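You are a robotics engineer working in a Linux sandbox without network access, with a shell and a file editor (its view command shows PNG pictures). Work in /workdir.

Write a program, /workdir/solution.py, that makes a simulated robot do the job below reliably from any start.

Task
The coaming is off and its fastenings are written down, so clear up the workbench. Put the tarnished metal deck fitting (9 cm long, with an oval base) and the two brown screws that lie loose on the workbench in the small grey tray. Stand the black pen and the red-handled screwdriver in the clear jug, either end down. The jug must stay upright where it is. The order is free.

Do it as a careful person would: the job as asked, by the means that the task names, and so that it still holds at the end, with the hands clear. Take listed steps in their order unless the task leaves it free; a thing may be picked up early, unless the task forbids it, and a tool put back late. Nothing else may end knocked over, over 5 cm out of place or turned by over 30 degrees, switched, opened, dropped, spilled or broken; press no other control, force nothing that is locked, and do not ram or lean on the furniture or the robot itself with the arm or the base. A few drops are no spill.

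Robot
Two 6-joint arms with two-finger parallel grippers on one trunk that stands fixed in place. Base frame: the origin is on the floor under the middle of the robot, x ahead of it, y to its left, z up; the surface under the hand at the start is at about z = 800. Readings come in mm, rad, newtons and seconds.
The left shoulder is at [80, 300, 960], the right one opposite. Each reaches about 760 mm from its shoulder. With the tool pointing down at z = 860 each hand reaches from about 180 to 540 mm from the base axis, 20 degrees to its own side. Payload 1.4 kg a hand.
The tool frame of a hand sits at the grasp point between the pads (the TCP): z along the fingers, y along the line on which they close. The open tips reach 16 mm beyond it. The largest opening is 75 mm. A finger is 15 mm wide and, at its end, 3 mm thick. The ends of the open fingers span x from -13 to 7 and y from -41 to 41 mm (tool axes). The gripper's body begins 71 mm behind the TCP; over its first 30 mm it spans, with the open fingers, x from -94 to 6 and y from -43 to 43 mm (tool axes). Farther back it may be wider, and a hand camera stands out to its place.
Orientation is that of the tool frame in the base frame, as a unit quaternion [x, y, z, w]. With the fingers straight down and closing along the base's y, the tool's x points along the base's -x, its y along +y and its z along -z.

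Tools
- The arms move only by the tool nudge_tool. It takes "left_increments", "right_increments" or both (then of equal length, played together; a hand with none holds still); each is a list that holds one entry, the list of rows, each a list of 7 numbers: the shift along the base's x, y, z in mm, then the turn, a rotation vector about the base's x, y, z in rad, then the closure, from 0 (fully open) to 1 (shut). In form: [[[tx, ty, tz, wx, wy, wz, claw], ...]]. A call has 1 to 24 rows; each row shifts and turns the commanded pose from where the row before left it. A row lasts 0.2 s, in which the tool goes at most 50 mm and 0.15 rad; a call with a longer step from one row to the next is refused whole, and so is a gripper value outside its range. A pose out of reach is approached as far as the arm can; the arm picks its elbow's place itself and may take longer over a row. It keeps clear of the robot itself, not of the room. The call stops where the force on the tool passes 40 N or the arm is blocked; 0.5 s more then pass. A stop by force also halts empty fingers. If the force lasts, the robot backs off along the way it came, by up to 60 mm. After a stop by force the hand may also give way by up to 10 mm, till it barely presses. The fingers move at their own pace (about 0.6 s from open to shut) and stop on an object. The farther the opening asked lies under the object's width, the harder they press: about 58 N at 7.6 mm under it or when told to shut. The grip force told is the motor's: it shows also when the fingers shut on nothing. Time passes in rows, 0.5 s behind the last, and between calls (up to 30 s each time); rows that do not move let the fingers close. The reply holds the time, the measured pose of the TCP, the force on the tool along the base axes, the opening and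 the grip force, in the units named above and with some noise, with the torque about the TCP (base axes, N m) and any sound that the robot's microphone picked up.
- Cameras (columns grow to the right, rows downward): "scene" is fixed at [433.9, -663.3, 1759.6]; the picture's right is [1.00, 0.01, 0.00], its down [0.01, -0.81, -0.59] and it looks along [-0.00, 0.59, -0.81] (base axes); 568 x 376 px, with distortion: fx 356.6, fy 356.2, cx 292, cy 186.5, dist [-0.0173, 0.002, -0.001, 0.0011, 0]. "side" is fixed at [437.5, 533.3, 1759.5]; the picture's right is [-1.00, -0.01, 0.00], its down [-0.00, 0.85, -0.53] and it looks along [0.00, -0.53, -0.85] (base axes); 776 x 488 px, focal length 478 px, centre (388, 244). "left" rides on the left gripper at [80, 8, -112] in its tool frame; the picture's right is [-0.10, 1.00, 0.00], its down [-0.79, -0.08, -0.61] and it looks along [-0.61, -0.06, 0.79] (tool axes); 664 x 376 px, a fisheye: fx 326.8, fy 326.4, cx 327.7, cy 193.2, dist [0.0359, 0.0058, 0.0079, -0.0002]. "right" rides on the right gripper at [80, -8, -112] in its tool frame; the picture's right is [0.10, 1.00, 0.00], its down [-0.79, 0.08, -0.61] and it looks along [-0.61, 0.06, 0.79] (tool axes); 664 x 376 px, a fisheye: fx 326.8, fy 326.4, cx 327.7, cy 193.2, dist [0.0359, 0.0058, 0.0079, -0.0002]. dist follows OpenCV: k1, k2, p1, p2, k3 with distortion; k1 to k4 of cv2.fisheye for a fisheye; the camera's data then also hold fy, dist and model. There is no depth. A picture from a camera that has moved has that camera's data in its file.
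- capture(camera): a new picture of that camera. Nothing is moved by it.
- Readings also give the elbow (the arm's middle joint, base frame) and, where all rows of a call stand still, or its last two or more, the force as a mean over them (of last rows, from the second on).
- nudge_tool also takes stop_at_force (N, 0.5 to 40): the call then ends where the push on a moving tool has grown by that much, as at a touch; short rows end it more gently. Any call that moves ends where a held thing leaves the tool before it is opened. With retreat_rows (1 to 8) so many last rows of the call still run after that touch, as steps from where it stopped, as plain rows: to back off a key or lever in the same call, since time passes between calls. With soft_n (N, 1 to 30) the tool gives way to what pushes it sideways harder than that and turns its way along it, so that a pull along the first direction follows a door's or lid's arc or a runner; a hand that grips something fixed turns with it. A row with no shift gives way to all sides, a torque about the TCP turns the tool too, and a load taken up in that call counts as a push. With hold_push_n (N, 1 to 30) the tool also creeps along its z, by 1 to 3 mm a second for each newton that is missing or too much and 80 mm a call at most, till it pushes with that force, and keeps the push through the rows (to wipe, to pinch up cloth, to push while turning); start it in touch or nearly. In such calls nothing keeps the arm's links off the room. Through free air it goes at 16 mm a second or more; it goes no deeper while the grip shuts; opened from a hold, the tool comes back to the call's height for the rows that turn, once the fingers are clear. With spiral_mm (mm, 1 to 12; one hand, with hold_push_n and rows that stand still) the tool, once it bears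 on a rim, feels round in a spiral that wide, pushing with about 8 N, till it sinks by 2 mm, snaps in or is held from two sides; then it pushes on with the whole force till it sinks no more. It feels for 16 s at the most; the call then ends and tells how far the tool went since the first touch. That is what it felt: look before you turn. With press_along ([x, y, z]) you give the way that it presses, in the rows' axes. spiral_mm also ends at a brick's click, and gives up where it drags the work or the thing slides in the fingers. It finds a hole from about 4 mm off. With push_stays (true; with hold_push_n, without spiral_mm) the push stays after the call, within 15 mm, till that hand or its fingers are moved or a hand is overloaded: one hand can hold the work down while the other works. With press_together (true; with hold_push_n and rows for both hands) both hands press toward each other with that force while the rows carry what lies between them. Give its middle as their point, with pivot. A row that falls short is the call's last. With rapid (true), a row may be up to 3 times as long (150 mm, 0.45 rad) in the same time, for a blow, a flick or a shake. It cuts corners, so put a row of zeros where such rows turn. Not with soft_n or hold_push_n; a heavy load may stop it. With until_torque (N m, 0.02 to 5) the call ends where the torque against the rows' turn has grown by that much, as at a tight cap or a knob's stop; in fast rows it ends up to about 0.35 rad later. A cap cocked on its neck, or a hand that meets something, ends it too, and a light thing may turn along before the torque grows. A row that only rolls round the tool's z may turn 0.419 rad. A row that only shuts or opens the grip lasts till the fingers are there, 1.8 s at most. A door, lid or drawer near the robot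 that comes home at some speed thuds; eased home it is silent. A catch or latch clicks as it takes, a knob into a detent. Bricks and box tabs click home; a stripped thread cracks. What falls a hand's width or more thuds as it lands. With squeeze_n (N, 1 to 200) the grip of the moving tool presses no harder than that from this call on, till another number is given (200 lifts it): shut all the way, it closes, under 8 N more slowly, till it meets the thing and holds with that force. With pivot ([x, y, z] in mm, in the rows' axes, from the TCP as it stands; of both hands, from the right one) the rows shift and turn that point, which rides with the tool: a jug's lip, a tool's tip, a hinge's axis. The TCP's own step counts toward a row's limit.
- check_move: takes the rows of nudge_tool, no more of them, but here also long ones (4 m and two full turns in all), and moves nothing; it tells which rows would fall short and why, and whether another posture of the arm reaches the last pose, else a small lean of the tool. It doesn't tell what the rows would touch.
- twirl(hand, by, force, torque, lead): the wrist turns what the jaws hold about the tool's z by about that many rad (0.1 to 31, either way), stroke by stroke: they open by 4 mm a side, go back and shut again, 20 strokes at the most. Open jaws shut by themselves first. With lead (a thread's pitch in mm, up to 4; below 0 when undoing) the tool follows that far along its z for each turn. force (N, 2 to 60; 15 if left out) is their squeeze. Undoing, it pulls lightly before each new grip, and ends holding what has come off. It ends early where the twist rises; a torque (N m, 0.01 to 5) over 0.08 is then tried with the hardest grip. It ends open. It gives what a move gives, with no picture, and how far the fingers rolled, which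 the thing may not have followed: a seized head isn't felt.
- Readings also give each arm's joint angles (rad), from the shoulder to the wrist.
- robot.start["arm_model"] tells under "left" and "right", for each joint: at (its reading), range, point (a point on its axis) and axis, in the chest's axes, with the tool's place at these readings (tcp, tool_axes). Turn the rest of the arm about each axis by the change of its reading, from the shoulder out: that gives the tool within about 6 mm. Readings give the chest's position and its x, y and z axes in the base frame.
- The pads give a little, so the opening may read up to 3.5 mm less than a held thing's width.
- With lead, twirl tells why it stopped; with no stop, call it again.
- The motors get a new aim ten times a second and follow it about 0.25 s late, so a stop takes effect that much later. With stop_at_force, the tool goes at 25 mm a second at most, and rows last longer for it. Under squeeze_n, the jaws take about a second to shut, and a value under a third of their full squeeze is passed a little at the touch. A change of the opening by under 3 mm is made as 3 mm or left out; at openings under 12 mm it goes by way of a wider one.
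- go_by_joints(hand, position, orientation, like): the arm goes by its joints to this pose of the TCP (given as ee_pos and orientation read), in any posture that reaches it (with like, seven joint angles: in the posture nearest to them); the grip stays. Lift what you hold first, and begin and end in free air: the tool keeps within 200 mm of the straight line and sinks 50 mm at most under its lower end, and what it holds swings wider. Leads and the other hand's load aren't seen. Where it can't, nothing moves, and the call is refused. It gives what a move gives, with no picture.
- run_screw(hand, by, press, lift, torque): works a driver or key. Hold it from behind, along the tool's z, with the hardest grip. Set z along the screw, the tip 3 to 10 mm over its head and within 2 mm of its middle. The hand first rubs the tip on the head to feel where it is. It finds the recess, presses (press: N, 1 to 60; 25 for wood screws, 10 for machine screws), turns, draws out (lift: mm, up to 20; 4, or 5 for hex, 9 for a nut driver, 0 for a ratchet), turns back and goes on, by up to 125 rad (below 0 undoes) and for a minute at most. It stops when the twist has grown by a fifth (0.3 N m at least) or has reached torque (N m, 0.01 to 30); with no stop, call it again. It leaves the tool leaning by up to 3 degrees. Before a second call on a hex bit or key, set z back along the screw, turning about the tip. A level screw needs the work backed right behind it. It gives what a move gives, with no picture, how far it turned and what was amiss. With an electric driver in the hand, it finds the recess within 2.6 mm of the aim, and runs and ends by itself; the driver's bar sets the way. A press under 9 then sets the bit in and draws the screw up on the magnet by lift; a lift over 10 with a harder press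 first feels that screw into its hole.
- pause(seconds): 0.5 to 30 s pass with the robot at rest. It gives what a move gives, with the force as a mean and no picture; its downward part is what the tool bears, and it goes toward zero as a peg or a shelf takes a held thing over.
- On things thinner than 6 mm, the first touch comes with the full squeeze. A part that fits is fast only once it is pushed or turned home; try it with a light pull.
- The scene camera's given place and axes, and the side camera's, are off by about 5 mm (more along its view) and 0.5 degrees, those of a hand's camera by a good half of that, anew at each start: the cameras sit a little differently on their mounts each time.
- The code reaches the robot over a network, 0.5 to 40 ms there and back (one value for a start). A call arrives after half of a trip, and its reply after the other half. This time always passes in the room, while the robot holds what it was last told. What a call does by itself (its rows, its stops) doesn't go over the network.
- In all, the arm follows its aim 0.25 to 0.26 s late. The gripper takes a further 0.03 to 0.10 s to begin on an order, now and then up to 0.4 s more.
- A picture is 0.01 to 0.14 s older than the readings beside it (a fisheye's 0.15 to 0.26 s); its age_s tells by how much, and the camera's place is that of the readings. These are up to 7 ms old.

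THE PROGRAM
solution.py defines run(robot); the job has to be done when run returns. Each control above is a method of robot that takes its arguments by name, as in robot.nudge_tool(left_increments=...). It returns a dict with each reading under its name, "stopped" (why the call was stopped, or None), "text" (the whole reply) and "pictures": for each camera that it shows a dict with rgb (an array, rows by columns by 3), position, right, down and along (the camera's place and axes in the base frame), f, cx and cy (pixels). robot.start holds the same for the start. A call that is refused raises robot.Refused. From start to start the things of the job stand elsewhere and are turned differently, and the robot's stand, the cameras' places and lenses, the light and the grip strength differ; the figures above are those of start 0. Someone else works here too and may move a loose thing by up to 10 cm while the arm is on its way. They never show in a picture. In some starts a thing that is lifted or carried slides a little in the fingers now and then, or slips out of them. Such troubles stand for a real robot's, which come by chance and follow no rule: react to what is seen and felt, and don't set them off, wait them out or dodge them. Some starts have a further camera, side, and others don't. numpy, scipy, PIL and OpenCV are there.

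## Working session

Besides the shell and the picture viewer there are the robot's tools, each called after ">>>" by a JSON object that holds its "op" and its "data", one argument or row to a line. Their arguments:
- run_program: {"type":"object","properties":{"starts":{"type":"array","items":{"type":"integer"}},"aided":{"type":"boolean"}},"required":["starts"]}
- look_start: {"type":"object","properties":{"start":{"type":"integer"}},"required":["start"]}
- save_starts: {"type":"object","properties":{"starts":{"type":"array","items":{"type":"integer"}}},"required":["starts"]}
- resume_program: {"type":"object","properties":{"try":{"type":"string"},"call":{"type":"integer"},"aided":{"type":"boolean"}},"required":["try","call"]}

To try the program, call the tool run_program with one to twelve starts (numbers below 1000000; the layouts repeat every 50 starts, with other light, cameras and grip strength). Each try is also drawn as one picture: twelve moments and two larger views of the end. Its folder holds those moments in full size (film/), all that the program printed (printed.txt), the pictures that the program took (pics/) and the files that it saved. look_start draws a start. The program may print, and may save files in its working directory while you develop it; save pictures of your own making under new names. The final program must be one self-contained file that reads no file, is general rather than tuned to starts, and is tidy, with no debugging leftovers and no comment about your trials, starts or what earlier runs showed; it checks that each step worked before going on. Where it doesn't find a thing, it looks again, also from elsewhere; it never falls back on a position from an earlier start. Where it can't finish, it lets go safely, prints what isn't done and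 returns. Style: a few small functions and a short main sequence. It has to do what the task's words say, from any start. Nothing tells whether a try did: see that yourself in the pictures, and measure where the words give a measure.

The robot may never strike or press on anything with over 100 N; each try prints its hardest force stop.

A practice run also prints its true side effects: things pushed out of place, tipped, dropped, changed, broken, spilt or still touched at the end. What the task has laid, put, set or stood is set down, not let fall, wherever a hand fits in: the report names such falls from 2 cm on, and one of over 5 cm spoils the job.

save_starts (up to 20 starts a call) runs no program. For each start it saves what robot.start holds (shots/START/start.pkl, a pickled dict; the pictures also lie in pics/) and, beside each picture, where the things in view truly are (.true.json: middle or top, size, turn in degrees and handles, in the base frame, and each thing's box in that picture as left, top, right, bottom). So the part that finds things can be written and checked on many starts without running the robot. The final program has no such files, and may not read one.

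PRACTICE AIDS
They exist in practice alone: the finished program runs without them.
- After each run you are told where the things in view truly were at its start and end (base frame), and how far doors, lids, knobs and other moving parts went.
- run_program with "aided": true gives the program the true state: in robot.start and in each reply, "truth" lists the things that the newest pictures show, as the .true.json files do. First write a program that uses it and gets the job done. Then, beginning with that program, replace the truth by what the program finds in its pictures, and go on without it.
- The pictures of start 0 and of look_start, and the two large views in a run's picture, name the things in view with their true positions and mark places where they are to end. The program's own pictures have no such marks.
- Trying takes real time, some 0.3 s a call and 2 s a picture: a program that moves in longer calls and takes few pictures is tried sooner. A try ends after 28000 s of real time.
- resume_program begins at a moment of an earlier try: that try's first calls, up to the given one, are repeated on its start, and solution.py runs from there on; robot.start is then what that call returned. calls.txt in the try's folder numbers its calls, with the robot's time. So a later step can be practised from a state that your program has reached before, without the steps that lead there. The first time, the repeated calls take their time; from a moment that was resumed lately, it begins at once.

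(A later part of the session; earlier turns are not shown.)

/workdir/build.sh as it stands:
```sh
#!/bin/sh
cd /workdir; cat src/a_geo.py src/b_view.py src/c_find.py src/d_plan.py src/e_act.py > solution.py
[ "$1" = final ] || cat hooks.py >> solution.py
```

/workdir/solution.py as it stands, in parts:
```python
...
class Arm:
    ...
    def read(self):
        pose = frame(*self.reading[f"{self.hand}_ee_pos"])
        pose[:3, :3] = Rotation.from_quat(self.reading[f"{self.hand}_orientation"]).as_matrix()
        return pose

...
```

```bash
cd /workdir && cat src/e_act.py hooks.py
```

```text
# ---------------------------------------------------------------- one arm

class Arm:
    """Moves in true poses: what its camera's views have shown about the errors of its readings is made up for."""

    def __init__(self, robot, hand):
        self.robot, self.hand, self.reading = robot, hand, robot.start
        self.aim, self.opening, self.load = self.read(), self.width(), None
        self.learn([])

    def read(self):
        pose = frame(*self.reading[f"{self.hand}_ee_pos"])
        pose[:3, :3] = Rotation.from_quat(self.reading[f"{self.hand}_orientation"]).as_matrix()
        return pose

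    def width(self):
        return self.reading[f"{self.hand}_gripper_width"]

    def learn(self, views):
        own = [view for view in views if view.hand == self.hand]
        self.postures = np.reshape([view.joints for view in own], (-1, 6))
        self.weights = np.linalg.solve(error_covariance(own), np.ravel([view.error for view in own])) if own else []

    def errors(self, joints):
        return (error_link(joints.reshape(-1, 6), self.postures) @ self.weights).reshape(joints.shape)

    def joints(self, poses):
        return solve(self.hand, offset(poses, -self.errors(solve(self.hand, poses))))

    def poses(self, joints):
        return offset(tool_at(self.hand, joints), self.errors(joints))

    def pose(self):
        return self.poses(solve(self.hand, self.read()))

    def balls(self):
        return hand_balls(self.opening) if self.load is None else np.r_[hand_balls(self.width()), self.load]

    def play(self, aims, **options):
        """Send the tool through these poses; tells why it stopped, if it did."""
        steps = [change(a, b) for a, b in zip([self.aim, *aims], aims)]
        rows = [[*step[3:].tolist(), *step[:3].tolist(), float(np.clip(1 - self.opening / 75, 0, 1))] for step in steps]
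        for first in range(0, len(rows), 24):
            self.reading = self.robot.nudge_tool(**{f"{self.hand}_increments": [rows[first:first + 24]]}, **options)
            if self.reading["stopped"]:
                self.aim = self.read()
                return self.reading["stopped"]
            self.aim = aims[first:first + 24][-1]

    def rows(self, corners, pace):
        """Aims from the present one through the corners, evenly spaced and at most `pace` mm apart."""
        corners = [self.aim, *corners]
        steps = np.array([change(a, b) for a, b in zip(corners, corners[1:])])
        lengths = np.maximum(350 * np.linalg.norm(steps[:, :3], axis=1), np.linalg.norm(steps[:, 3:], axis=1)) + 1e-6
        marks = np.r_[0, np.cumsum(lengths)]
        places = np.interp(np.linspace(0, marks[-1], int(marks[-1] / pace) + 2)[1:], marks, range(len(marks)))
        return [offset(corners[i], steps[i] * (place - i)) for place in places for i in [int(np.ceil(place)) - 1]]

    def follow(self, corners, pace=35):
        stopped = self.play(self.rows(corners, pace))
        require(not stopped, stopped)

    def travel(self, room, pose):
        self.follow(tool_at(self.hand, plan_route(self, room, solve(self.hand, self.aim), self.joints(pose))))

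    def aim_for(self, pose):
        return tool_at(self.hand, self.joints(pose))

    def touch_down(self, pose):
        """Go straight down till something is touched near this pose; tells how far above it that was."""
        self.follow([self.aim_for(frame(z=24) @ pose)], 16)
        self.aim = self.read()  # from here on, the lag is made up for
        self.play(self.rows([self.aim_for(frame(z=z) @ pose) for z in (20, -14)], 5), stop_at_force=5)
        self.aim = self.read()
        return self.pose()[2, 3] - pose[2, 3]

    def grip(self, opening):
        self.opening = opening
        self.play([self.aim] * 3)

    def rise(self, height):
        self.follow([frame(z=height) @ self.aim], 16)

    def view(self):
        self.reading = self.robot.pause(seconds=0.5)
        joints = solve(self.hand, self.read())
        picture = self.robot.capture(camera=self.hand)["pictures"][self.hand]
        return View(picture, self.hand, joints, self.width(), self.errors(joints))


# ---------------------------------------------------------------- the job

SURE = {"tray": 0.4, "screwdriver": 0.55, "jug": 0.3, "pen": 0.17, "fitting": 0.25, "screw": 0.28}  # least scores
LOOKOUTS = (470, 330, -1.05, 0.35), (450, 170, -0.26, 0.25), (300, 100, -0.44, 0.04), (270, 290, 0, 0), (290, 440, 0, 0)


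class Job:
    def __init__(self, robot):
        self.robot, self.views, self.clutter = robot, [], False
        self.arms = [Arm(robot, hand) for hand in SIDE]
        tray, jug = Thing("tray", 130, 90, 0), Thing("jug", 120, 120, 0)
        self.loose = [Thing("screw", 37, 10, 4, tray), Thing("screw", 37, 10, 4, tray), Thing("fitting", 86, 35, 3, tray),
                      Thing("pen", 132, 12, 5.5, jug), Thing("screwdriver", 133, 26, 13, jug)]
        self.things = sorted([tray, jug, *self.loose], key=lambda thing: list(SURE).index(thing.kind))

    def others(self, thing=None):
        return [other for other in self.things if other is not thing and other.pose is not None and not other.done]

    def room(self, without=None):
        return Room(self.others(without), self.clutter)

    def nearest_arm(self, thing):
        return min(self.arms, key=lambda arm: abs(thing.pose[1, 3] - 300 * SIDE[arm.hand]))

    def park(self, arms):
        for arm in arms:
            pose = tool(290, 440 * SIDE[arm.hand], 1005)
            if np.linalg.norm(arm.pose()[:3, 3] - pose[:3, 3]) > 40:
                arm.travel(self.room(), pose)

    def keep(self, views):
        self.views += views
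        for arm in self.arms:
            arm.learn(self.views)

    def look_round(self):
        """Views of the whole bench, from above everything that stands on it; from other places each time."""
        self.park(self.arms)
        views, turn = [], RANDOM.uniform(-0.25, 0.25) * bool(self.views)
        for arm in self.arms:
            arm.opening, side = 0, SIDE[arm.hand]
            for x, y, yaw, tilt in LOOKOUTS:
                arm.travel(Room([]), tool(x, y * side, 1005, (yaw + turn) * side, tilt))
                views.append(arm.view())
        for camera in sorted(set(self.robot.start["pictures"]) - set(SIDE)):
            views.append(View(self.robot.capture(camera=camera)["pictures"][camera]))
        register(views, self.views[:12], 160)
        for view in views:
            view.find_marks()
        register(views, self.views[:12])
        self.keep(views)
        return views

    def survey(self):
        """Find the goals, what still lies on the bench, and what else is in the way."""
        views = self.look_round()
        odd = mosaic(views, "odd", grid(2, BENCH + 5))
        self.near_edge, self.far_edge = bench_extent(odd)
        found = []
        for thing in self.things:
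            score, pose = locate(thing, views, found, (self.near_edge, -600), (self.far_edge - self.near_edge, 1200))
            if score > SURE[thing.kind] + 0.1 * thing.done:
                thing.pose, thing.done = pose, False
                found.append(thing)
            elif not thing.done:
                thing.pose = None
            if thing.kind == "jug" and thing.pose is not None:
                thing.pose = frame(*pose[:3, 3], handle_direction(thing, views))
        points = grid(2, BENCH)
        self.clutter = ndimage.binary_opening((odd > 0.6) & (gaps_to(found, points) > 15), np.ones((11, 11)))
        self.clutter |= (points[..., 0] < self.near_edge) | (points[..., 0] > self.far_edge + 5)

    def inspect(self, arm, thing, next_pose):
        """Look closely at where the thing was, till it is seen in the middle of the view; tells how far it has moved."""
        before, views = thing.pose, []
        for _ in range(3):
            arm.travel(self.room(), plan_look(arm, self.room(thing), thing, next_pose))
            view = arm.view()
            register([view], self.views, 30)
            self.keep([view])
            score, pose = locate(thing, [view], self.others(thing), thing.pose[:2, 3] - 120, (240, 240))
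            require(score > SURE[thing.kind], f"the {thing.kind} isn't where it was")
            shift = np.linalg.norm(pose[:3, 3] - thing.pose[:3, 3])
            thing.pose = frame(*pose[:3, 3], heading(thing.pose)) if thing.kind == "jug" else pose
            if shift < 25:
                break
        return np.linalg.norm(thing.pose[:3, 3] - before[:3, 3])

    def spots(self, thing):
        return InJug() if thing.goal.kind == "jug" else InTray(), OnBench(self.nearest_arm(thing.goal), self.room(thing))

    def plan_pick(self, thing):
        """The arm, tool pose, grip, opening and spot that bring the thing to its goal, or else nearer to it."""
        whole, rest, contents = self.room(), self.room(thing), Room([other for other in self.loose if other.done])
        plans = []
        for spot, arm in product(self.spots(thing), {self.nearest_arm(thing), self.nearest_arm(thing.goal)}):
            def cost(*values):
                _, grips, pick = picking(arm, whole, thing, thing.pose, *values[:6])
                return pick + putting(arm, rest, contents, thing, grips, spot, *values[6:])[1]
            values, least = search(cost, grip_bounds(thing, spot.to_stand) + spot.bounds)
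            plans.append((least, arm, *picking(arm, whole, thing, thing.pose, *values[:6])[:2], values[5], spot))
        least, *plan = min(plans, key=lambda plan: plan[0])
        require(least < IMPOSSIBLE, f"there is no good grip on the {thing.kind}")
        return plan

    def plan_put(self, arm, thing, grip, spot):
        rest, contents = self.room(thing), Room([other for other in self.loose if other.done])
        values, least = search(lambda *values: putting(arm, rest, contents, thing, grip, spot, *values)[1], spot.bounds)
        require(least < IMPOSSIBLE, f"there is no room for the {thing.kind}")
        return putting(arm, rest, contents, thing, grip, spot, *values)[0]

    def pick(self, thing):
        arm, pose, _, opening, _ = self.plan_pick(thing)
        self.park([other for other in self.arms if other is not arm])
        arm.opening = opening
        self.inspect(arm, thing, frame(z=HOVER) @ pose)
        picker, pose, grip, arm.opening, spot = self.plan_pick(thing)
        require(picker is arm, "the other arm is better placed")
        arm.travel(self.room(), frame(z=HOVER) @ pose)
        if arm.touch_down(pose) < 10:
            arm.grip(0)
        arm.rise(HOVER)
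        require(arm.opening == 0 and arm.width() > 1, f"the {thing.kind} wasn't gripped")
        arm.load, thing.pose = carry_balls(np.linalg.inv(grip), outline(thing)), None
        return arm, grip, spot

    def put(self, arm, thing, grip, spot):
        pose = self.plan_put(arm, thing, grip, spot)
        if not isinstance(spot, OnBench):
            self.inspect(arm, thing.goal, frame(z=spot.rise) @ pose)
            pose = self.plan_put(arm, thing, grip, spot)
        arm.travel(self.room(), frame(z=spot.rise) @ pose)
        high = arm.touch_down(pose)
        arm.grip(arm.width() + 14)
        arm.load, thing.pose, thing.done = None, pose @ np.linalg.inv(grip), not isinstance(spot, OnBench)
        arm.rise(spot.rise if spot.to_stand else HOVER)


def run(robot):
    job = Job(robot)
    for arm in job.arms:
        arm.rise(100)
    job.survey()
    for thing in job.loose:
        for _ in range(3):
            if thing.done or thing.pose is None:
                break
            try:
                arm, grip, spot = job.pick(thing)
                job.put(arm, thing, grip, spot)
            except Trouble as trouble:
                print(trouble)
                for arm in job.arms:
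                    arm.load = None
    job.survey()
    print("not done:", [thing.kind for thing in job.loose if not thing.done])


# ======== dev hooks
import pickle as _pk, time as _tm, traceback as _tb
_LOG, _EV, _S = [], open('events.txt', 'w'), {}
def _say(*a): print('%6.1f' % _S.get('t', 0), *a, file=_EV, flush=True)
def _f(T): return '(%.0f,%.0f,%.0f|%.0f)' % (*T[:3, 3], np.degrees(np.arctan2(T[1, 0], T[0, 0])))
def _tf(T): return '(%.0f,%.0f,%.0f|h%.0f t%.0f l%.0f)' % (*T[:3, 3], np.degrees(np.arctan2(-T[0, 1], T[1, 1])), np.degrees(np.arctan2(-T[2, 0], -T[2, 2])), np.degrees(np.arcsin(T[2, 1])))
_NAMES = {'tray': 'screw tray', 'jug': 'measuring jug', 'screw': 'old bronze screw', 'fitting': 'fairlead', 'pen': 'black pen', 'screwdriver': 'red screwdriver'}
def _true(kind, near):
    c = [t for t in _S.get('truth') or [] if t['name'] == _NAMES[kind]]
    if not c: return ''
    t = min(c, key=lambda t: np.linalg.norm(np.subtract(t['centre'][:2], near[:2, 3])))
    a = np.radians(t['yaw']); p = np.array(t['centre'][:2]) - 20 * (kind == 'jug') * np.array([np.cos(a), np.sin(a)])
    per = 360 if kind in ('pen', 'screwdriver') else 180
    return 'off(%.0f,%.0f,%.0f) z%.0f tilt%s' % (*(near[:2, 3] - p), (np.degrees(np.arctan2(near[1, 0], near[0, 0]) - a) + 180 * (kind == 'pen') + per / 2) % per - per / 2, t['centre'][2], t.get('tilt'))
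class _Robot:
    def __init__(s, r): s.r, s.start = r, r.start
    def __getattr__(s, n):
        def call(**k):
            r = getattr(s.r, n)(**k)
            if 'time_s' in r: _S['t'] = r['time_s']
            if n == 'capture': _S['truth'] = r.get('truth')
            if r.get('stopped') and 'as much as was asked' not in r['stopped']: _say('STOPPED', r['stopped'])
            for line in r.get('text', '').split('\n'):
                if any(w in line for w in ('sound', 'thud', 'short', 'reach', 'click')): _say('TEXT', line[:200])
            return r
        return call
def _wrap(owner, name, after):
    old = owner[name] if isinstance(owner, dict) else getattr(owner, name)
    def new(*a, **k):
        try: r = old(*a, **k)
        except Trouble as e:
            if not getattr(e, 'said', 0): _say('TROUBLE', name, e); e.said = 1
            raise
        after(r, *a); return r
    if isinstance(owner, dict): owner[name] = new
    else: setattr(owner, name, new)
_vi = View.__init__
def _view_init(s, *a, **k):
    _vi(s, *a, **k); s.args = a[:4]; s.truth = _S.get('truth'); s.t = _S.get('t'); s.guess = s.error; _LOG.append(s)
View.__init__ = _view_init
_FINDS = []
def _loc(r, th, views, others, *a):
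    _FINDS.append((th.kind, [_LOG.index(v) for v in views], r, [(o.kind, o.pose) for o in others], a))
    e = views[0].error - views[0].guess
    _say('find', th.kind, 'v%d' % _LOG.index(views[0]), '%.2f' % r[0], _f(r[1]), _true(th.kind, r[1]), 'reg %.1fdeg %.1fmm' % (np.degrees(np.linalg.norm(e[:3])), np.linalg.norm(e[3:])) if len(views) == 1 else '')
_wrap(globals(), 'locate', _loc)
_wrap(globals(), 'search', lambda r, *a: _S.setdefault('costs', []).append(round(float(r[1]), 1)))
def _pp(r, job, th): _say('plan_pick', th.kind, r[0].hand, _tf(r[1]), 'open %.0f' % r[3], type(r[4]).__name__, _S['costs'][-4:]); _S['costs'] = []
_wrap(Job, 'plan_pick', _pp)
_wrap(Job, 'plan_put', lambda r, job, arm, th, grip, spot: _say('plan_put', type(spot).__name__, _tf(r), _S['costs'][-1], 'clear %.0f' % job.room(th).clearance(carry_balls(r, hand_balls(th.width + 10)))))
_wrap(Arm, 'touch_down', lambda r, arm, pose: _say('  touch high %.1f' % r, 'miss', change(pose, arm.pose())[3:5].round(1), np.degrees(change(pose, arm.pose())[:3]).round(1), 'stop' if arm.reading['stopped'] else 'NOTOUCH', 'w', arm.width()))
_wrap(Arm, 'grip', lambda r, arm, o: _say('  grip %.0f -> w %.1f f %.0f' % (o, arm.width(), arm.reading[arm.hand + '_grip_force'])))
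_wrap(Arm, 'rise', lambda r, arm, h: _say('  rose w %.1f' % arm.width()))
def _pr(r, arm, room, *a):
    fr = room.free_air(carry_balls(arm.poses(r), arm.balls()))
    if fr.min() < 25: _say('  route free %.0f (%.0f,%.0f)' % (fr.min(), fr[0], fr[-1]))
_wrap(globals(), 'plan_route', _pr)
for _n in ('pick', 'put', 'survey', 'inspect', 'park'): _wrap(Job, _n, lambda *a: None)
_run = run
def run(robot):
    t0 = _tm.process_time()
    try: _run(_Robot(robot))
    finally:
        _say('end cpu %.0f' % (_tm.process_time() - t0))
        _pk.dump(([(*(list(v.args) + [None, None, 0])[:4], v.error) if len(v.args) > 1 else (v.args[0], None, None, 0, v.error) for v in _LOG], [(v.t, v.truth) for v in _LOG], _FINDS), open('log.pkl', 'wb'))
```

```bash
cd /workdir && ./build.sh && python3 -c "import ast;ast.parse(open('solution.py').read())"
```

```text
(no output)
```

>>> {"op": "run_program", "data": {
  "starts": [0,2],
  "aided": true
}}

```text
start 0: the program ran to its end; ended at 284 s after 165 calls; force stops 0; side effects: none; picture: runs/009_start0/film.png
truly, at the start (base frame, mm): red screwdriver middle [463.0, -376.0, 813.0], turned -88.0 degrees; measuring jug middle [609.0, -3.0, 872.0], turned 96.0 degrees; black pen middle [584.0, -155.0, 806.0], turned 165.0 degrees; old bronze screw middle [432.0, 45.0, 805.0], turned 44.0 degrees; screw tray middle [431.0, 309.0, 816.0], turned 89.0 degrees; old bronze screw middle [362.0, 337.0, 805.0], turned 71.0 degrees; fairlead middle [644.0, 199.0, 820.0], turned -139.0 degrees; wooden wedge middle [620.0, 390.0, 809.0], turned -180.0 degrees; spare pack release button middle [523.0, -340.0, 825.0], slid to -0.0 (shut 0.0, open 4.0); wooden wedge middle [620.0, 436.0, 809.0], turned -180.0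 degrees; battery charger middle [610.0, -485.0, 824.0], turned 90.0 degrees; battery charger plug middle [595.0, -648.0, 875.0], turned -180.0 degrees; wooden wedge middle [620.0, 482.0, 809.0], turned -180.0 degrees; battery charger cord middle [608.0, -607.0, 811.0]; battery pack middle [580.0, -340.0, 822.0], turned 180.0 degrees; aft toe rail middle [738.0, 343.0, 819.0], turned 90.0 degrees
truly, at the end (base frame, mm): red screwdriver middle [609.0, -18.0, 854.0], turned -177.0 degrees; measuring jug middle [609.0, -3.0, 872.0], turned 97.0 degrees; black pen middle [584.0, -155.0, 806.0], turned 165.0 degrees; old bronze screw middle [413.0, 349.0, 808.0], turned -90.0 degrees; screw tray middle [431.0, 309.0, 816.0], turned 89.0 degrees; old bronze screw middle [432.0, 341.0, 808.0], turned 86.0 degrees; fairlead middle [644.0, 199.0, 820.0], turned -139.0 degrees; spare pack release button middle [523.0, -340.0, 825.0], slid to -0.0 (shut 0.0, open 4.0); battery pack middle [580.0, -340.0, 822.0], turned 180.0 degrees; wooden wedge middle [620.0, 436.0, 809.0], turned -180.0 degrees; wooden wedge middle [620.0, 482.0, 809.0], turned -180.0 degrees; wooden wedge middle [620.0, 390.0, 809.0], turned -180.0 degrees; battery charger middle [610.0, -485.0, 824.0], turned 90.0 degrees; battery charger plug middle [595.0, -648.0, 875.0], turned -180.0 degrees; battery charger cord middle [608.0, -607.0, 811.0]
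truly, parts that move: spare pack release button slides from 0 (shut) to 4 (open) mm: -0 at the start, -0 to -0 on the way, -0 at the end
the fitting wasn't gripped
the fitting wasn't gripped
the fitting wasn't gripped
the pen wasn't gripped
the pen wasn't gripped
the pen wasn't gripped
not done: ['fitting', 'pen']

start 2: the program ran to its end; ended at 387 s after 207 calls; force stops 0; side effects: none; picture: runs/009_start2/film.png
truly, at the start (base frame, mm): red screwdriver middle [363.0, -170.0, 813.0], turned 112.0 degrees; measuring jug middle [526.0, -149.0, 872.0], turned 170.0 degrees; black pen middle [382.0, -294.0, 806.0], turned -159.0 degrees; old bronze screw middle [486.0, -55.0, 805.0], turned 2.0 degrees; screw tray middle [363.0, 163.0, 816.0], turned 53.0 degrees; old bronze screw middle [383.0, 29.0, 805.0], turned -97.0 degrees; fairlead middle [617.0, 30.0, 820.0], turned 94.0 degrees; spare pack release button middle [473.0, -440.0, 825.0], slid to -0.0 (shut 0.0, open 4.0); wooden wedge middle [570.0, 290.0, 809.0], turned -180.0 degrees; wooden wedge middle [570.0, 336.0, 809.0], turned -180.0 degrees; wooden wedge middle [570.0, 382.0, 809.0], turned -180.0 degrees; battery pack middle [530.0, -440.0, 822.0], turned 180.0 degrees; aft toe rail middle [688.0, 243.0, 819.0], turned 90.0 degrees; forward toe rail middle [688.0, -402.0, 819.0], turned 90.0 degrees; battery charger middle [560.0, -585.0, 824.0], turned 90.0 degrees; sanding block middle [755.0, 260.0, 815.0], turned 92.0 degrees
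truly, at the end (base frame, mm): red screwdriver middle [571.0, -104.0, 866.0], turned -163.0 degrees; measuring jug middle [544.0, -117.0, 872.0], turned 167.0 degrees; black pen middle [564.0, -130.0, 852.0], turned 24.0 degrees; old bronze screw middle [468.0, 6.0, 804.0], turned 33.0 degrees; screw tray middle [363.0, 163.0, 816.0], turned 53.0 degrees; old bronze screw middle [385.0, 194.0, 809.0], turned -122.0 degrees; fairlead middle [617.0, 30.0, 820.0], turned 94.0 degrees; spare pack release button middle [473.0, -440.0, 825.0], slid to -0.0 (shut 0.0, open 4.0); battery pack middle [530.0, -440.0, 822.0], turned 180.0 degrees; wooden wedge middle [570.0, 382.0, 809.0], turned -180.0 degrees; wooden wedge middle [570.0, 336.0, 809.0], turned -180.0 degrees; wooden wedge middle [570.0, 290.0, 809.0], turned -180.0 degrees; battery charger middle [560.0, -585.0, 824.0], turned 90.0 degrees; battery charger plug middle [545.0, -748.0, 875.0], turned -180.0 degrees; battery charger cord middle [558.0, -707.0, 811.0]; forward toe rail middle [688.0, -402.0, 819.0], turned 90.0 degrees
truly, parts that move: spare pack release button slides from 0 (shut) to 4 (open) mm: -0 at the start, -0 to -0 on the way, -0 at the end
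the screw wasn't gripped
the screw wasn't gripped
the screw wasn't gripped
the fitting wasn't gripped
the fitting wasn't gripped
the fitting wasn't gripped
the pen wasn't gripped
the screwdriver wasn't gripped
the screwdriver wasn't gripped
not done: ['screw', 'screw', 'fitting']
```

```bash
cd /workdir; cat runs/009_start0/events.txt; echo; cat runs/009_start2/events.txt
```

```text
   2.0   rose w 74.9
   3.9   rose w 74.9
  41.0 find tray v0 0.79 (431,308,800|89) off(0,-1,-0) z816 tilt0 
  41.0 find screwdriver v0 0.78 (462,-375,813|-88) off(-1,1,0) z813 tilt0 
  41.0 find jug v0 0.47 (611,-20,800|-11) off(-0,3,73) z872 tilt0 
  41.0 find pen v0 0.63 (581,-155,806|-15) off(-3,0,0) z806 tilt0 
  41.0 find fitting v0 0.72 (640,193,803|40) off(-4,-6,-1) z820 tilt3 
  41.0 find screw v0 0.70 (434,46,804|46) off(2,1,2) z805 tilt0 
  41.0 find screw v0 0.59 (362,337,804|72) off(0,0,1) z805 tilt0 
  41.0 plan_pick screw left (434,46,816|h48 t2 l1) open 48 InTray [2.8, 10.2]
  57.2 find screw v12 0.77 (433,46,804|46) off(1,1,2) z805 tilt0 reg 0.6deg 2.2mm
  57.2 plan_pick screw left (433,46,816|h44 t1 l0) open 49 InTray [3.3, 2.8, 10.2]
  63.3   touch high 1.1 miss [-1.7  0.6] [ 0.1  0.  -0.2] stop w 47.6
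  64.8   grip 0 -> w 3.6 f 58
  66.5   rose w 3.6
  66.5 plan_put InTray (425,343,819|h-91 t0 l-8) 2.7 clear 17
  74.3 find tray v13 1.02 (429,308,800|89) off(-2,-1,-0) z816 tilt0 reg 0.5deg 2.7mm
  74.3 plan_put InTray (424,344,819|h-89 t1 l-6) 2.6 clear 18
  79.1   touch high 23.3 miss [-2.5 -1.6] [-0.   0.1 -0.2] stop w 3.6
  80.4   grip 18 -> w 17.7 f 0
  82.0   rose w 17.7
  82.0 plan_pick screw left (358,331,818|h73 t30 l-8) open 22 InTray [5.6, 2.6, 13.7, 17.1]
  92.0 find screw v14 0.66 (362,338,804|69) off(0,1,-2) z805 tilt0 reg 0.5deg 4.1mm
  92.0 plan_pick screw left (359,332,818|h78 t29 l-6) open 22 InTray [4.4, 14.1, 17.2]
  99.5   touch high 3.2 miss [-0.7  0.7] [0.3 0.2 0. ] stop w 21.6
 100.9   grip 0 -> w 3.6 f 58
 102.4   rose w 3.6
 102.4 plan_put InTray (434,334,820|h87 t32 l-6) 4.9 clear 18
 106.2 find tray v15 1.06 (431,308,800|89) off(0,-1,-0) z816 tilt0 reg 0.5deg 3.1mm
 106.2 plan_put InTray (435,334,820|h88 t32 l-5) 4.9 clear 18
 112.3   touch high 4.6 miss [-3.4 -1.1] [ 0.2  0.8 -0.5] stop w 3.6
 113.7   grip 18 -> w 17.7 f 0
 115.2   rose w 17.7
 115.2 plan_pick fitting left (627,183,817|h38 t37 l-3) open 74 OnBench [6.2, 4.9, 12.8, 12.3]
 115.2   route free 17 (43,17)
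 121.0 find fitting v16 0.86 (641,194,803|40) off(-3,-5,-1) z820 tilt3 reg 0.6deg 3.3mm
 121.0 plan_pick fitting left (631,187,817|h35 t39 l-2) open 74 OnBench [4.9, 1.1, 12.4, 12.3]
 121.0   route free 15 (15,32)
 128.3   touch high 27.3 miss [1.6 0.9] [-0.1 -1.  -0.1] stop w 74.6
 129.8   rose w 74.6
 129.8 TROUBLE pick the fitting wasn't gripped
 129.8 plan_pick fitting left (633,191,819|h36 t32 l-9) open 71 InTray [1.6, 11.9, 12.5]
 129.8   route free 21 (43,21)
 135.9 find fitting v17 0.85 (640,195,803|40) off(-4,-4,-1) z820 tilt3 reg 0.3deg 1.8mm
 135.9 plan_pick fitting left (628,187,819|h36 t32 l-7) open 71 InTray [4.6, 0.8, 12.0, 12.4]
 135.9   route free 21 (21,29)
 143.9   touch high 37.2 miss [ 1.4 -0.9] [-0.7 -0.4  0.2] stop w 71.5
 145.4   rose w 71.5
 145.4 TROUBLE pick the fitting wasn't gripped
 145.4 plan_pick fitting left (629,187,817|h37 t38 l-2) open 73 OnBench [1.0, 12.4, 12.2]
 145.4   route free 20 (57,20)
 150.4 find fitting v18 0.82 (640,194,803|40) off(-4,-5,-1) z820 tilt3 reg 0.2deg 1.3mm
 150.4 plan_pick fitting left (627,185,817|h35 t38 l-1) open 74 OnBench [4.9, 0.8, 12.6, 12.2]
 150.4   route free 20 (20,29)
 158.9   touch high 21.8 miss [-0.4  0.9] [ 0.4  0.1 -0.2] stop w 71.5
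 160.4   rose w 71.5
 160.4 TROUBLE pick the fitting wasn't gripped
 160.4 plan_pick pen right (570,-153,817|h-13 t21 l2) open 52 OnBench [1.1, 2064.6, 13.2]
 170.0 find pen v19 0.73 (595,-159,806|-13) off(11,-4,2) z806 tilt0 reg 0.3deg 1.9mm
 170.0 plan_pick pen right (580,-156,817|h-9 t24 l2) open 52 OnBench [4.3, 2267.3, 13.3]
 176.5   touch high 22.1 miss [-2.7 -2. ] [-0.3 -0.  -0.4] stop w 51.7
 178.2   rose w 51.7
 178.2 TROUBLE pick the pen wasn't gripped
 178.2 plan_pick pen right (582,-157,817|h-14 t24 l3) open 48 OnBench [2268.5, 13.3]
 182.6 find pen v20 0.65 (605,-162,806|-13) off(21,-7,2) z806 tilt0 reg 0.4deg 0.9mm
 182.6 plan_pick pen right (588,-158,817|h-15 t25 l2) open 52 OnBench [4.4, 2324.7, 13.4]
 189.1   touch high 21.8 miss [-0.4  0.3] [ 0.   0.2 -0.1] stop w 51.7
 190.7   rose w 51.7
 190.7 TROUBLE pick the pen wasn't gripped
 190.7 plan_pick pen right (590,-159,817|h-13 t27 l1) open 51 OnBench [2327.5, 13.5]
 194.9 find pen v21 0.37 (576,-155,806|166) off(-8,0,-179) z806 tilt0 reg 0.1deg 0.6mm
 198.0 find pen v22 0.78 (592,-158,806|-13) off(8,-3,2) z806 tilt0 reg 0.3deg 1.9mm
 198.0 plan_pick pen right (577,-155,818|h-15 t22 l4) open 52 OnBench [4.6, 4.2, 2245.6, 13.3]
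 204.0   touch high 21.6 miss [1.4 0.7] [ 0.2 -0.6 -0.1] stop w 51.7
 205.6   rose w 51.7
 205.6 TROUBLE pick the pen wasn't gripped
 205.6 plan_pick screwdriver right (459,-316,818|h89 t-17 l-5) open 61 InJug [8.6, 12.7]
 213.5 find screwdriver v23 1.00 (464,-375,813|-88) off(1,1,0) z813 tilt0 reg 0.5deg 3.6mm
 213.5 plan_pick screwdriver right (461,-315,817|h101 t-24 l-1) open 65 InJug [3.6, 0.1, 8.7, 12.8]
 221.4   touch high -2.7 miss [-1.3  0.3] [-1.   0.4  0.2] stop w 65.8
 222.9   grip 0 -> w 25.2 f 58
 224.5   rose w 25.2
 224.5 plan_put InJug (623,-10,933|h29 t64 l2) 5.7 clear 8
 231.3 find jug v24 0.54 (610,-20,800|-11) off(-1,3,73) z872 tilt0 reg 0.7deg 2.7mm
 231.3 plan_put InJug (617,-15,933|h32 t63 l0) 5.5 clear 7
 239.0   touch high 15.3 miss [-5.  -2.3] [-0.9  1.9  0.3] stop w 25.2
 240.4   grip 39 -> w 39.3 f 0
 243.3   rose w 39.3
 283.0 find tray v25 0.79 (431,309,800|89) off(0,0,-0) z816 tilt0 
 283.0 find screwdriver v25 0.21 (606,173,813|32) off(-3,191,-151) z854 tilt57 
 283.0 find jug v25 0.42 (610,-20,800|-11) off(-1,3,72) z872 tilt0 
 283.0 find pen v25 0.61 (582,-155,806|-15) off(-2,0,0) z806 tilt0 
 283.0 find fitting v25 0.72 (640,193,803|43) off(-4,-6,2) z820 tilt3 
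 283.0 find screw v25 0.22 (569,466,804|63) off(137,125,-23) z808 tilt36 
 283.0 find screw v25 0.22 (569,466,804|63) off(137,125,-23) z808 tilt36 
 283.0 end cpu 99

   2.0   rose w 75.0
   3.9   rose w 75.0
  42.0 find tray v0 0.69 (361,164,800|54) off(-2,1,1) z816 tilt0 
  42.0 find screwdriver v0 0.85 (362,-171,813|112) off(-1,-1,-0) z813 tilt0 
  42.0 find jug v0 0.58 (540,-151,800|-11) off(-6,1,-1) z872 tilt0 
  42.0 find pen v0 0.48 (381,-295,806|23) off(-1,-1,2) z806 tilt0 
  42.0 find fitting v0 0.51 (609,34,803|89) off(-8,4,-5) z820 tilt3 
  42.0 find screw v0 0.73 (380,26,804|83) off(-3,-3,0) z805 tilt0 
  42.0 find screw v0 0.63 (487,-54,804|0) off(1,1,-2) z805 tilt0 
  42.0 plan_pick screw left (380,27,816|h-97 t4 l-1) open 49 InTray [2.9, 10.2]
  59.0 find screw v12 0.70 (380,28,804|80) off(-3,-1,-3) z805 tilt0 reg 0.4deg 2.1mm
  59.0 plan_pick screw left (380,28,816|h-100 t1 l1) open 49 InTray [3.3, 2.9, 10.2]
  65.6   touch high 0.4 miss [ 0.4 -0.9] [0. 0. 0.] stop w 48.2
  67.2   grip 0 -> w 3.8 f 53
  68.7   rose w 3.8
  68.7 plan_put InTray (378,193,819|h-121 t0 l-1) 2.8 clear 19
  72.0 find tray v13 1.04 (362,166,800|54) off(-1,3,1) z816 tilt0 reg 0.8deg 4.9mm
  72.0 plan_put InTray (383,194,819|h-122 t2 l4) 2.7 clear 18
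  77.7   touch high 1.6 miss [-1.2 -0.5] [0.1 0.1 0. ] stop w 3.8
  79.0   grip 18 -> w 17.6 f 0
  80.5   rose w 17.8
  80.5 plan_pick screw left (482,-53,818|h8 t22 l-7) open 40 InTray [8.4, 9.1, 12.6, 12.3]
  90.4 find screw v14 0.84 (487,-54,804|0) off(1,1,-2) z805 tilt0 reg 0.4deg 4.4mm
  90.4 plan_pick screw left (480,-53,818|h6 t30 l-7) open 40 InTray [8.3, 9.0, 12.6, 12.2]
  90.4   route free 19 (47,19)
  98.2   touch high 25.3 miss [-2.6  0.5] [-0.7 -0.1 -0.4] stop w 39.8
  99.7   rose w 39.8
  99.7 TROUBLE pick the screw wasn't gripped
  99.7 plan_pick screw left (480,-53,818|h5 t29 l-8) open 41 InTray [8.1, 9.0, 12.5, 12.5]
  99.7   route free 24 (24,41)
 106.1 find screw v15 0.67 (470,6,804|37) off(2,0,4) z804 tilt72 reg 0.2deg 1.0mm
 109.8 find screw v16 0.73 (470,7,804|34) off(2,1,1) z804 tilt72 reg 0.2deg 0.7mm
 109.8 plan_pick screw left (468,7,817|h34 t7 l-6) open 50 InTray [4.0, 0.2, 5.5, 10.3]
 114.9   touch high 35.9 miss [ 1.2 -0.6] [-0.5 -0.5 -0.1] stop w 49.8
 116.5   rose w 49.8
 116.5 TROUBLE pick the screw wasn't gripped
 116.5 plan_pick screw left (468,8,817|h36 t4 l-8) open 50 InTray [5.7, 10.3]
 120.3 find screw v17 0.71 (470,6,804|37) off(2,0,4) z804 tilt72 reg 0.2deg 2.4mm
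 120.3 plan_pick screw left (468,6,817|h37 t6 l-6) open 50 InTray [3.3, 5.6, 10.3]
 125.8   touch high 20.4 miss [-1.3  1.3] [0.6 0.6 0.4] stop w 49.8
 127.4   rose w 49.8
 127.4 TROUBLE pick the screw wasn't gripped
 127.4 plan_pick fitting left (606,50,819|h-80 t41 l10) open 66 OnBench [20.8, 19.7]
 137.1 find fitting v18 0.56 (612,33,803|92) off(-5,3,-2) z820 tilt3 reg 0.5deg 2.6mm
 137.1 plan_pick fitting left (608,49,819|h-75 t39 l10) open 64 OnBench [5.2, 0.2, 20.8, 20.3]
 144.0   touch high 36.0 miss [2.2 0.2] [ 0.5 -0.5  0.4] stop w 65.8
 145.6   rose w 65.8
 145.6 TROUBLE pick the fitting wasn't gripped
 145.6 plan_pick fitting left (608,49,819|h-74 t39 l9) open 65 OnBench [0.6, 20.1, 20.1]
 151.2 find fitting v19 0.54 (612,33,803|95) off(-5,3,1) z820 tilt3 reg 0.3deg 2.0mm
 151.2 plan_pick fitting left (608,49,819|h-76 t40 l9) open 61 OnBench [5.2, 0.1, 19.8, 18.9]
 159.7   touch high 19.2 miss [-1.1 -1.5] [-0.1  0.3 -0. ] stop w 61.8
 161.2   rose w 61.8
 161.2 TROUBLE pick the fitting wasn't gripped
 161.2 plan_pick fitting left (608,49,819|h-79 t41 l9) open 61 OnBench [0.5, 19.7, 19.2]
 167.7 find fitting v20 0.58 (612,33,803|92) off(-5,3,-2) z820 tilt3 reg 0.3deg 0.6mm
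 167.7 plan_pick fitting left (608,49,819|h-75 t39 l10) open 65 OnBench [5.3, 0.4, 21.6, 20.3]
 175.6   touch high 35.8 miss [ 2.7 -0.7] [ 0.1 -0.6 -0.1] stop w 64.8
 177.1   rose w 64.8
 177.1 TROUBLE pick the fitting wasn't gripped
 177.1 plan_pick pen right (383,-294,816|h22 t-1 l-0) open 51 OnBench [0.7, 1591.1, 12.5]
 185.8 find pen v21 0.71 (393,-290,806|23) off(11,4,2) z806 tilt0 reg 0.1deg 1.3mm
 185.8 plan_pick pen right (394,-290,816|h23 t-0 l0) open 52 OnBench [3.4, 1605.9, 12.5]
 193.7   touch high -2.1 miss [-1.9 -0.2] [-0.3  0.2  0.2] stop w 51.2
 195.2   grip 0 -> w 10.0 f 53
 196.7   rose w 10.0
 196.7 plan_put OnBench (372,-417,816|h69 t-0 l0) 12.5 clear 56
 203.0   touch high -1.1 miss [ 0.5 -0.3] [-0.3  0.2 -0. ] stop w 10.0
 204.3   grip 24 -> w 24.0 f 0
 205.8   rose w 24.0
 205.8 plan_pick pen right (352,-470,817|h-111 t-22 l-0) open 51 InJug [0.1, 12.5, 2.2, 12.5]
 216.3 find pen v22 0.43 (369,-428,806|69) off(-0,-1,-0) z806 tilt0 reg 0.4deg 1.1mm
 216.3 plan_pick pen right (348,-480,817|h-115 t-22 l1) open 50 InJug [3.2, 0.2, 2.2, 12.5]
 222.6   touch high 20.7 miss [-1.2  1.5] [-0.   0.3  0.3] stop w 51.0
 224.2   rose w 51.0
 224.2 TROUBLE pick the pen wasn't gripped
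 224.2 plan_pick pen right (349,-480,817|h-114 t-22 l0) open 50 InJug [0.2, 2.2, 12.5]
 228.2 find pen v23 0.36 (369,-427,806|69) off(-0,-0,-0) z806 tilt0 reg 0.4deg 1.1mm
 228.2 plan_pick pen right (349,-479,817|h-109 t-22 l0) open 51 InJug [3.2, 2.3, 12.5]
 236.2   touch high -0.8 miss [-0.6  0.5] [ 0.1 -0.1 -0.2] stop w 51.0
 237.7   grip 0 -> w 12.6 f 53
 239.4   rose w 12.6
 239.4 plan_put InJug (555,-139,927|h39 t53 l0) 0.0 clear 17
 248.4 find jug v24 0.68 (541,-149,800|-11) off(-5,3,-1) z872 tilt0 reg 0.4deg 0.8mm
 248.4 plan_put InJug (555,-135,927|h45 t53 l-0) 0.0 clear 17
 257.5   touch high -4.3 miss [1.7 0.7] [ 0.8 -0.8  0.2] NOTOUCH w 12.6
 259.3   grip 27 -> w 26.8 f 0
 262.0   rose w 26.8
 262.0 plan_pick screwdriver right (384,-226,817|h-71 t-25 l-1) open 66 InJug [0.0, 0.2, 8.1, 12.6]
 262.0   route free 23 (124,23)
 272.3 find screwdriver v25 1.02 (363,-170,813|112) off(0,0,-0) z813 tilt0 reg 0.2deg 1.3mm
 272.3 plan_pick screwdriver right (385,-225,817|h-68 t-25 l1) open 64 InJug [3.2, 0.8, 8.1, 12.6]
 272.3   route free 25 (25,43)
 280.4   touch high 13.1 miss [-2.8 -0.4] [ 0.3  0.5 -0.1] stop w 62.8
 281.9   rose w 62.8
 281.9 TROUBLE pick the screwdriver wasn't gripped
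 281.9 plan_pick screwdriver right (385,-226,817|h-73 t-25 l2) open 61 InJug [0.6, 6.9, 12.6]
 281.9   route free 22 (54,22)
 287.3 find screwdriver v26 1.12 (363,-170,813|112) off(0,0,-0) z813 tilt0 reg 0.5deg 0.4mm
 287.3 plan_pick screwdriver right (386,-226,817|h-65 t-25 l-1) open 65 InJug [3.1, 0.8, 6.8, 12.6]
 287.3   route free 24 (24,44)
 295.1   touch high 21.8 miss [-3.4  0.7] [0.1 0.8 0.1] stop w 65.6
 296.6   rose w 65.6
 296.6 TROUBLE pick the screwdriver wasn't gripped
 296.6 plan_pick screwdriver right (385,-226,817|h-73 t-24 l-0) open 66 InJug [0.7, 6.9, 12.6]
 302.8 find screwdriver v27 1.12 (363,-171,813|112) off(0,-1,-0) z813 tilt0 reg 0.2deg 0.2mm
 302.8 plan_pick screwdriver right (385,-226,817|h-68 t-24 l-1) open 63 InJug [3.1, 0.6, 7.5, 12.6]
 302.8   route free 23 (23,43)
 311.9   touch high -1.8 miss [-0.8 -0.6] [ 0.8  0.1 -0.1] stop w 62.8
 313.4   grip 0 -> w 25.2 f 53
 314.9   rose w 25.2
 314.9 plan_put InJug (557,-152,928|h5 t50 l-3) 4.2 clear 14
 314.9   route free 23 (67,23)
 321.8 find jug v28 0.44 (542,-39,800|-11) off(-4,113,-1) z872 tilt0 reg 0.2deg 1.1mm
 326.3 find jug v29 0.33 (559,-118,800|-11) off(-4,3,2) z872 tilt0 reg 0.2deg 1.4mm
 326.3   route free -6 (-6,28)
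 332.4 find jug v30 0.40 (559,-120,800|-11) off(-4,1,2) z872 tilt0 reg 0.2deg 0.2mm
 332.4 plan_put InJug (567,-104,929|h43 t53 l5) 3.7 clear 13
 342.8   touch high 0.7 miss [ 1.7 -0.5] [ 0.1 -0.6 -0.4] stop w 25.2
 344.2   grip 39 -> w 39.2 f 0
 346.9   rose w 39.2
 385.5 find tray v31 0.73 (361,164,800|54) off(-2,1,1) z816 tilt0 
 385.5 find screwdriver v31 0.20 (649,502,813|-91) off(78,606,72) z866 tilt71 
 385.5 find jug v31 0.45 (558,-120,800|-11) off(-5,1,2) z872 tilt0 
 385.5 find pen v31 0.06 (222,188,806|-85) off(-342,318,71) z852 tilt88 
 385.5 find fitting v31 0.50 (610,33,803|92) off(-7,3,-2) z820 tilt3 
 385.5 find screw v31 0.65 (470,8,804|37) off(2,2,4) z804 tilt72 
 385.5 find screw v31 0.16 (528,275,804|-3) off(143,81,-61) z809 tilt0 
 385.5 end cpu 141
```

View /workdir/runs/009_start0/film.png

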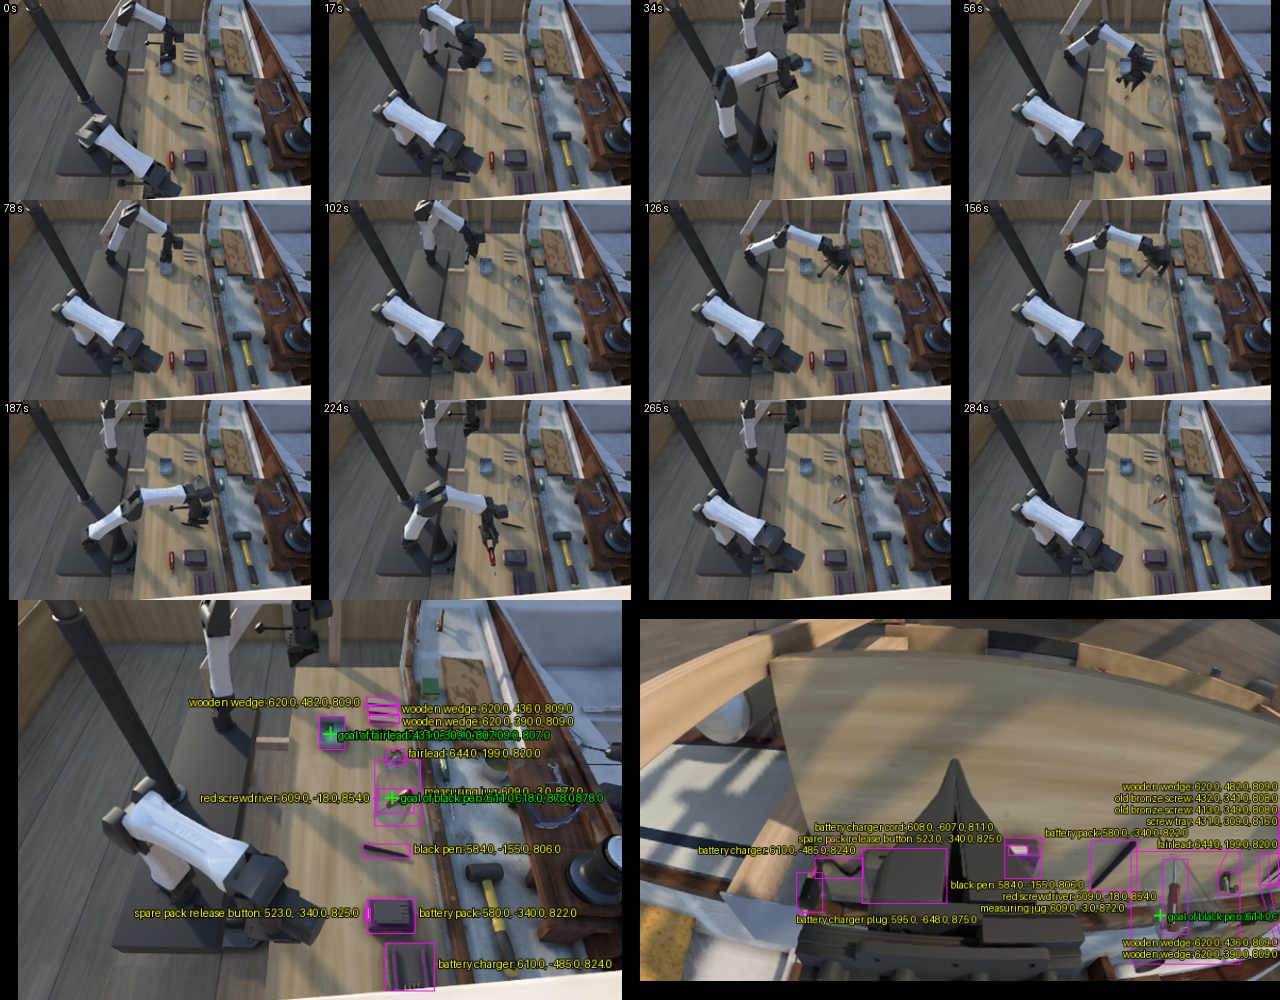

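```bash
cd /workdir && ls runs/009_start0 runs/009_start0/film | head -40; sed -n 45,75p runs/009_start0/calls.txt | cut -c1-330
```

```text
runs/009_start0:
calls.txt
events.txt
film
film.png
log.pkl
pics
printed.txt
solution.py

runs/009_start0/film:
00_0s.png
01_17s.png
02_34s.png
03_56s.png
04_78s.png
05_102s.png
06_126s.png
07_156s.png
08_187s.png
09_224s.png
10_265s.png
11_284s.png
45 72.4 s nudge_tool
46 73.3 s nudge_tool
47 74.3 s pause
48 74.4 s capture
49 77.0 s nudge_tool
50 78.1 s nudge_tool
51 79.1 s nudge_tool
52 80.4 s nudge_tool
53 82.0 s nudge_tool
54 88.6 s nudge_tool
55 90.9 s nudge_tool
56 92.0 s pause
57 92.0 s capture
58 96.2 s nudge_tool
59 97.4 s nudge_tool
60 99.5 s nudge_tool
61 100.9 s nudge_tool
62 102.4 s nudge_tool
63 105.1 s nudge_tool
64 106.2 s pause
65 106.2 s capture
66 109.0 s nudge_tool
67 110.1 s nudge_tool
68 112.3 s nudge_tool
69 113.7 s nudge_tool
70 115.2 s nudge_tool
71 120.0 s nudge_tool
72 121.0 s pause
73 121.0 s capture
74 126.2 s nudge_tool
75 127.3 s nudge_tool
```

```bash
cd /workdir && ls -l --time-style=full-iso runs/009_start0/{events.txt,film.png,solution.py} runs/009_start2/{events.txt,film.png,solution.py}; ls runs/009_start0/pics | head -50 | tr '\n' ' '; cat dev.py; cat mont.py; cat probe2.py | head -60
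```

```text
-rw-r--r-- 1 agent agent    5872 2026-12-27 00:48:33.020382579 +0000 runs/009_start0/events.txt
-rw-r--r-- 1 agent agent 1596780 1970-01-01 00:00:00.000000000 +0000 runs/009_start0/film.png
-rw-r--r-- 1 agent agent   45821 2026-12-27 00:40:53.012288261 +0000 runs/009_start0/solution.py
-rw-r--r-- 1 agent agent    7945 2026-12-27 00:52:13.428372681 +0000 runs/009_start2/events.txt
-rw-r--r-- 1 agent agent 1487904 1970-01-01 00:00:00.000000000 +0000 runs/009_start2/film.png
-rw-r--r-- 1 agent agent   45821 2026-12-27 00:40:54.224553444 +0000 runs/009_start2/solution.py
000_left.json 000_left.png 000_right.json 000_right.png 000_scene.json 000_scene.png 000_side.json 000_side.png 009_left.json 009_left.png 012_left.json 012_left.png 016_left.json 016_left.png 019_left.json 019_left.png 023_left.json 023_left.png 027_right.json 027_right.png 030_right.json 030_right.png 034_right.json 034_right.png 037_right.json 037_right.png 041_right.json 041_right.png 042_scene.json 042_scene.png 043_side.json 043_side.png 047_left.json 047_left.png 058_left.json 058_left.png 069_left.json 069_left.png 079_left.json 079_left.png 089_left.json 089_left.png 098_left.json 098_left.png 106_left.json 106_left.png 116_right.json 116_right.png 124_right.json 124_right.png import sys,time,pickle,glob,os
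for _f in ('src/a_geo.py','src/b_view.py','src/c_find.py','src/d_plan.py','devtruth.py'):
    if os.path.exists(_f): exec(compile(open(_f).read(),_f,'exec'))
from mont import mont
np.set_printoptions(suppress=True,precision=2,linewidth=200)
def read_pose(r,h):
    T=np.eye(4);T[:3,3]=r[h+'_ee_pos'];T[:3,:3]=Rotation.from_quat(r[h+'_orientation']).as_matrix();return T
def view_of(l,error=np.zeros(6)):
    h=l['cam']
    return View(l['pic'],h,solve(h,read_pose(l['read'],h)),l['read'][h+'_gripper_width'],error) if h in SIDE else View(l['pic'],error=error)
def light_view(pic,hand,joints,opening,error):
    v=View.__new__(View);fm=View.find_marks;View.find_marks=lambda s:None
    try: v.__init__(pic,hand,joints,opening,error)
    finally: View.find_marks=fm
    return v
def load2(s):
    D,T=pickle.load(open(f'cache2/{s}.pkl','rb'));return [light_view(*d) for d in D],T
def starts2(): return sorted(int(os.path.basename(f)[:-4]) for f in glob.glob('cache2/*.pkl'))
import sys,cv2,numpy as np
def mont(files,out,cols=3,w=None,labels=None):
    ims=[cv2.imread(f) if isinstance(f,str) else f for f in files]
    ims=[i for i in ims if i is not None]
    if w: ims=[cv2.resize(i,(w,int(i.shape[0]*w/i.shape[1])),interpolation=cv2.INTER_AREA if w<i.shape[1] else cv2.INTER_CUBIC) for i in ims]
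    H=max(i.shape[0] for i in ims);W=max(i.shape[1] for i in ims)
    rows=(len(ims)+cols-1)//cols
    M=np.zeros((rows*H,cols*W,3),np.uint8)
    for k,i in enumerate(ims):
        i=i.copy()
        if labels: cv2.putText(i,str(labels[k]),(4,16),0,0.55,(0,255,255),2)
        M[k//cols*H:k//cols*H+i.shape[0],k%cols*W:k%cols*W+i.shape[1]]=i
    cv2.imwrite(out,M)
def run(robot):
    h='right';S={'r':robot.start}
    def read(): 
        T=np.eye(4);T[:3,3]=S['r'][h+'_ee_pos'];T[:3,:3]=Rotation.from_quat(S['r'][h+'_orientation']).as_matrix();return T
    S['aim']=read()
    def play(aims,claw=0.5,tag='',**kw):
        rows=[]
        for a in aims:
            c=change(S['aim'],a);rows.append([*c[3:].tolist(),*c[:3].tolist(),claw]);S['aim']=a
        S['r']=robot.nudge_tool(**{h+'_increments':[rows]},**kw);c=change(S['aim'],read())
        print(tag,'aim',S['aim'][:3,3].round(1),'lag',c[3:].round(1),np.degrees(c[:3]).round(1),'F',S['r'][h+'_ft_force'],S['r']['stopped'])
    def line(T,n,**kw):
        c=change(S['aim'],T);A=S['aim'];play([offset(A,c*t) for t in np.linspace(0,1,n+1)[1:]],**kw)
    for x,y,tilt in ((400,-480,0),(600,-250,0.6)):
        line(frame(z=900-S['aim'][2,3])@S['aim'],4,tag='up')
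        H=tool(x,y,880,np.arctan2(y+300,x-60),tilt)
        line(frame(z=20)@H,16,tag='go');line(H,2,tag='hover')
        for i in range(3): line(offset(S['aim'],change(read(),H)),1,tag='settle')
        line(frame(z=-45)@S['aim'],4,tag='down')
        H=frame(z=-45)@H;print('miss',change(H,read())[3:].round(1))
        line(frame(z=-45)@S['aim'],9,tag='touch',stop_at_force=5)
        if tilt==0: print(S['r']['text'])
        z=read()[:3,3];play([S['aim']]*3,tag='still');print(z,read()[:3,3])
        line(frame(z=40)@S['aim'],3,tag='lift');print(read()[:3,3])
        S['aim']=read()
```

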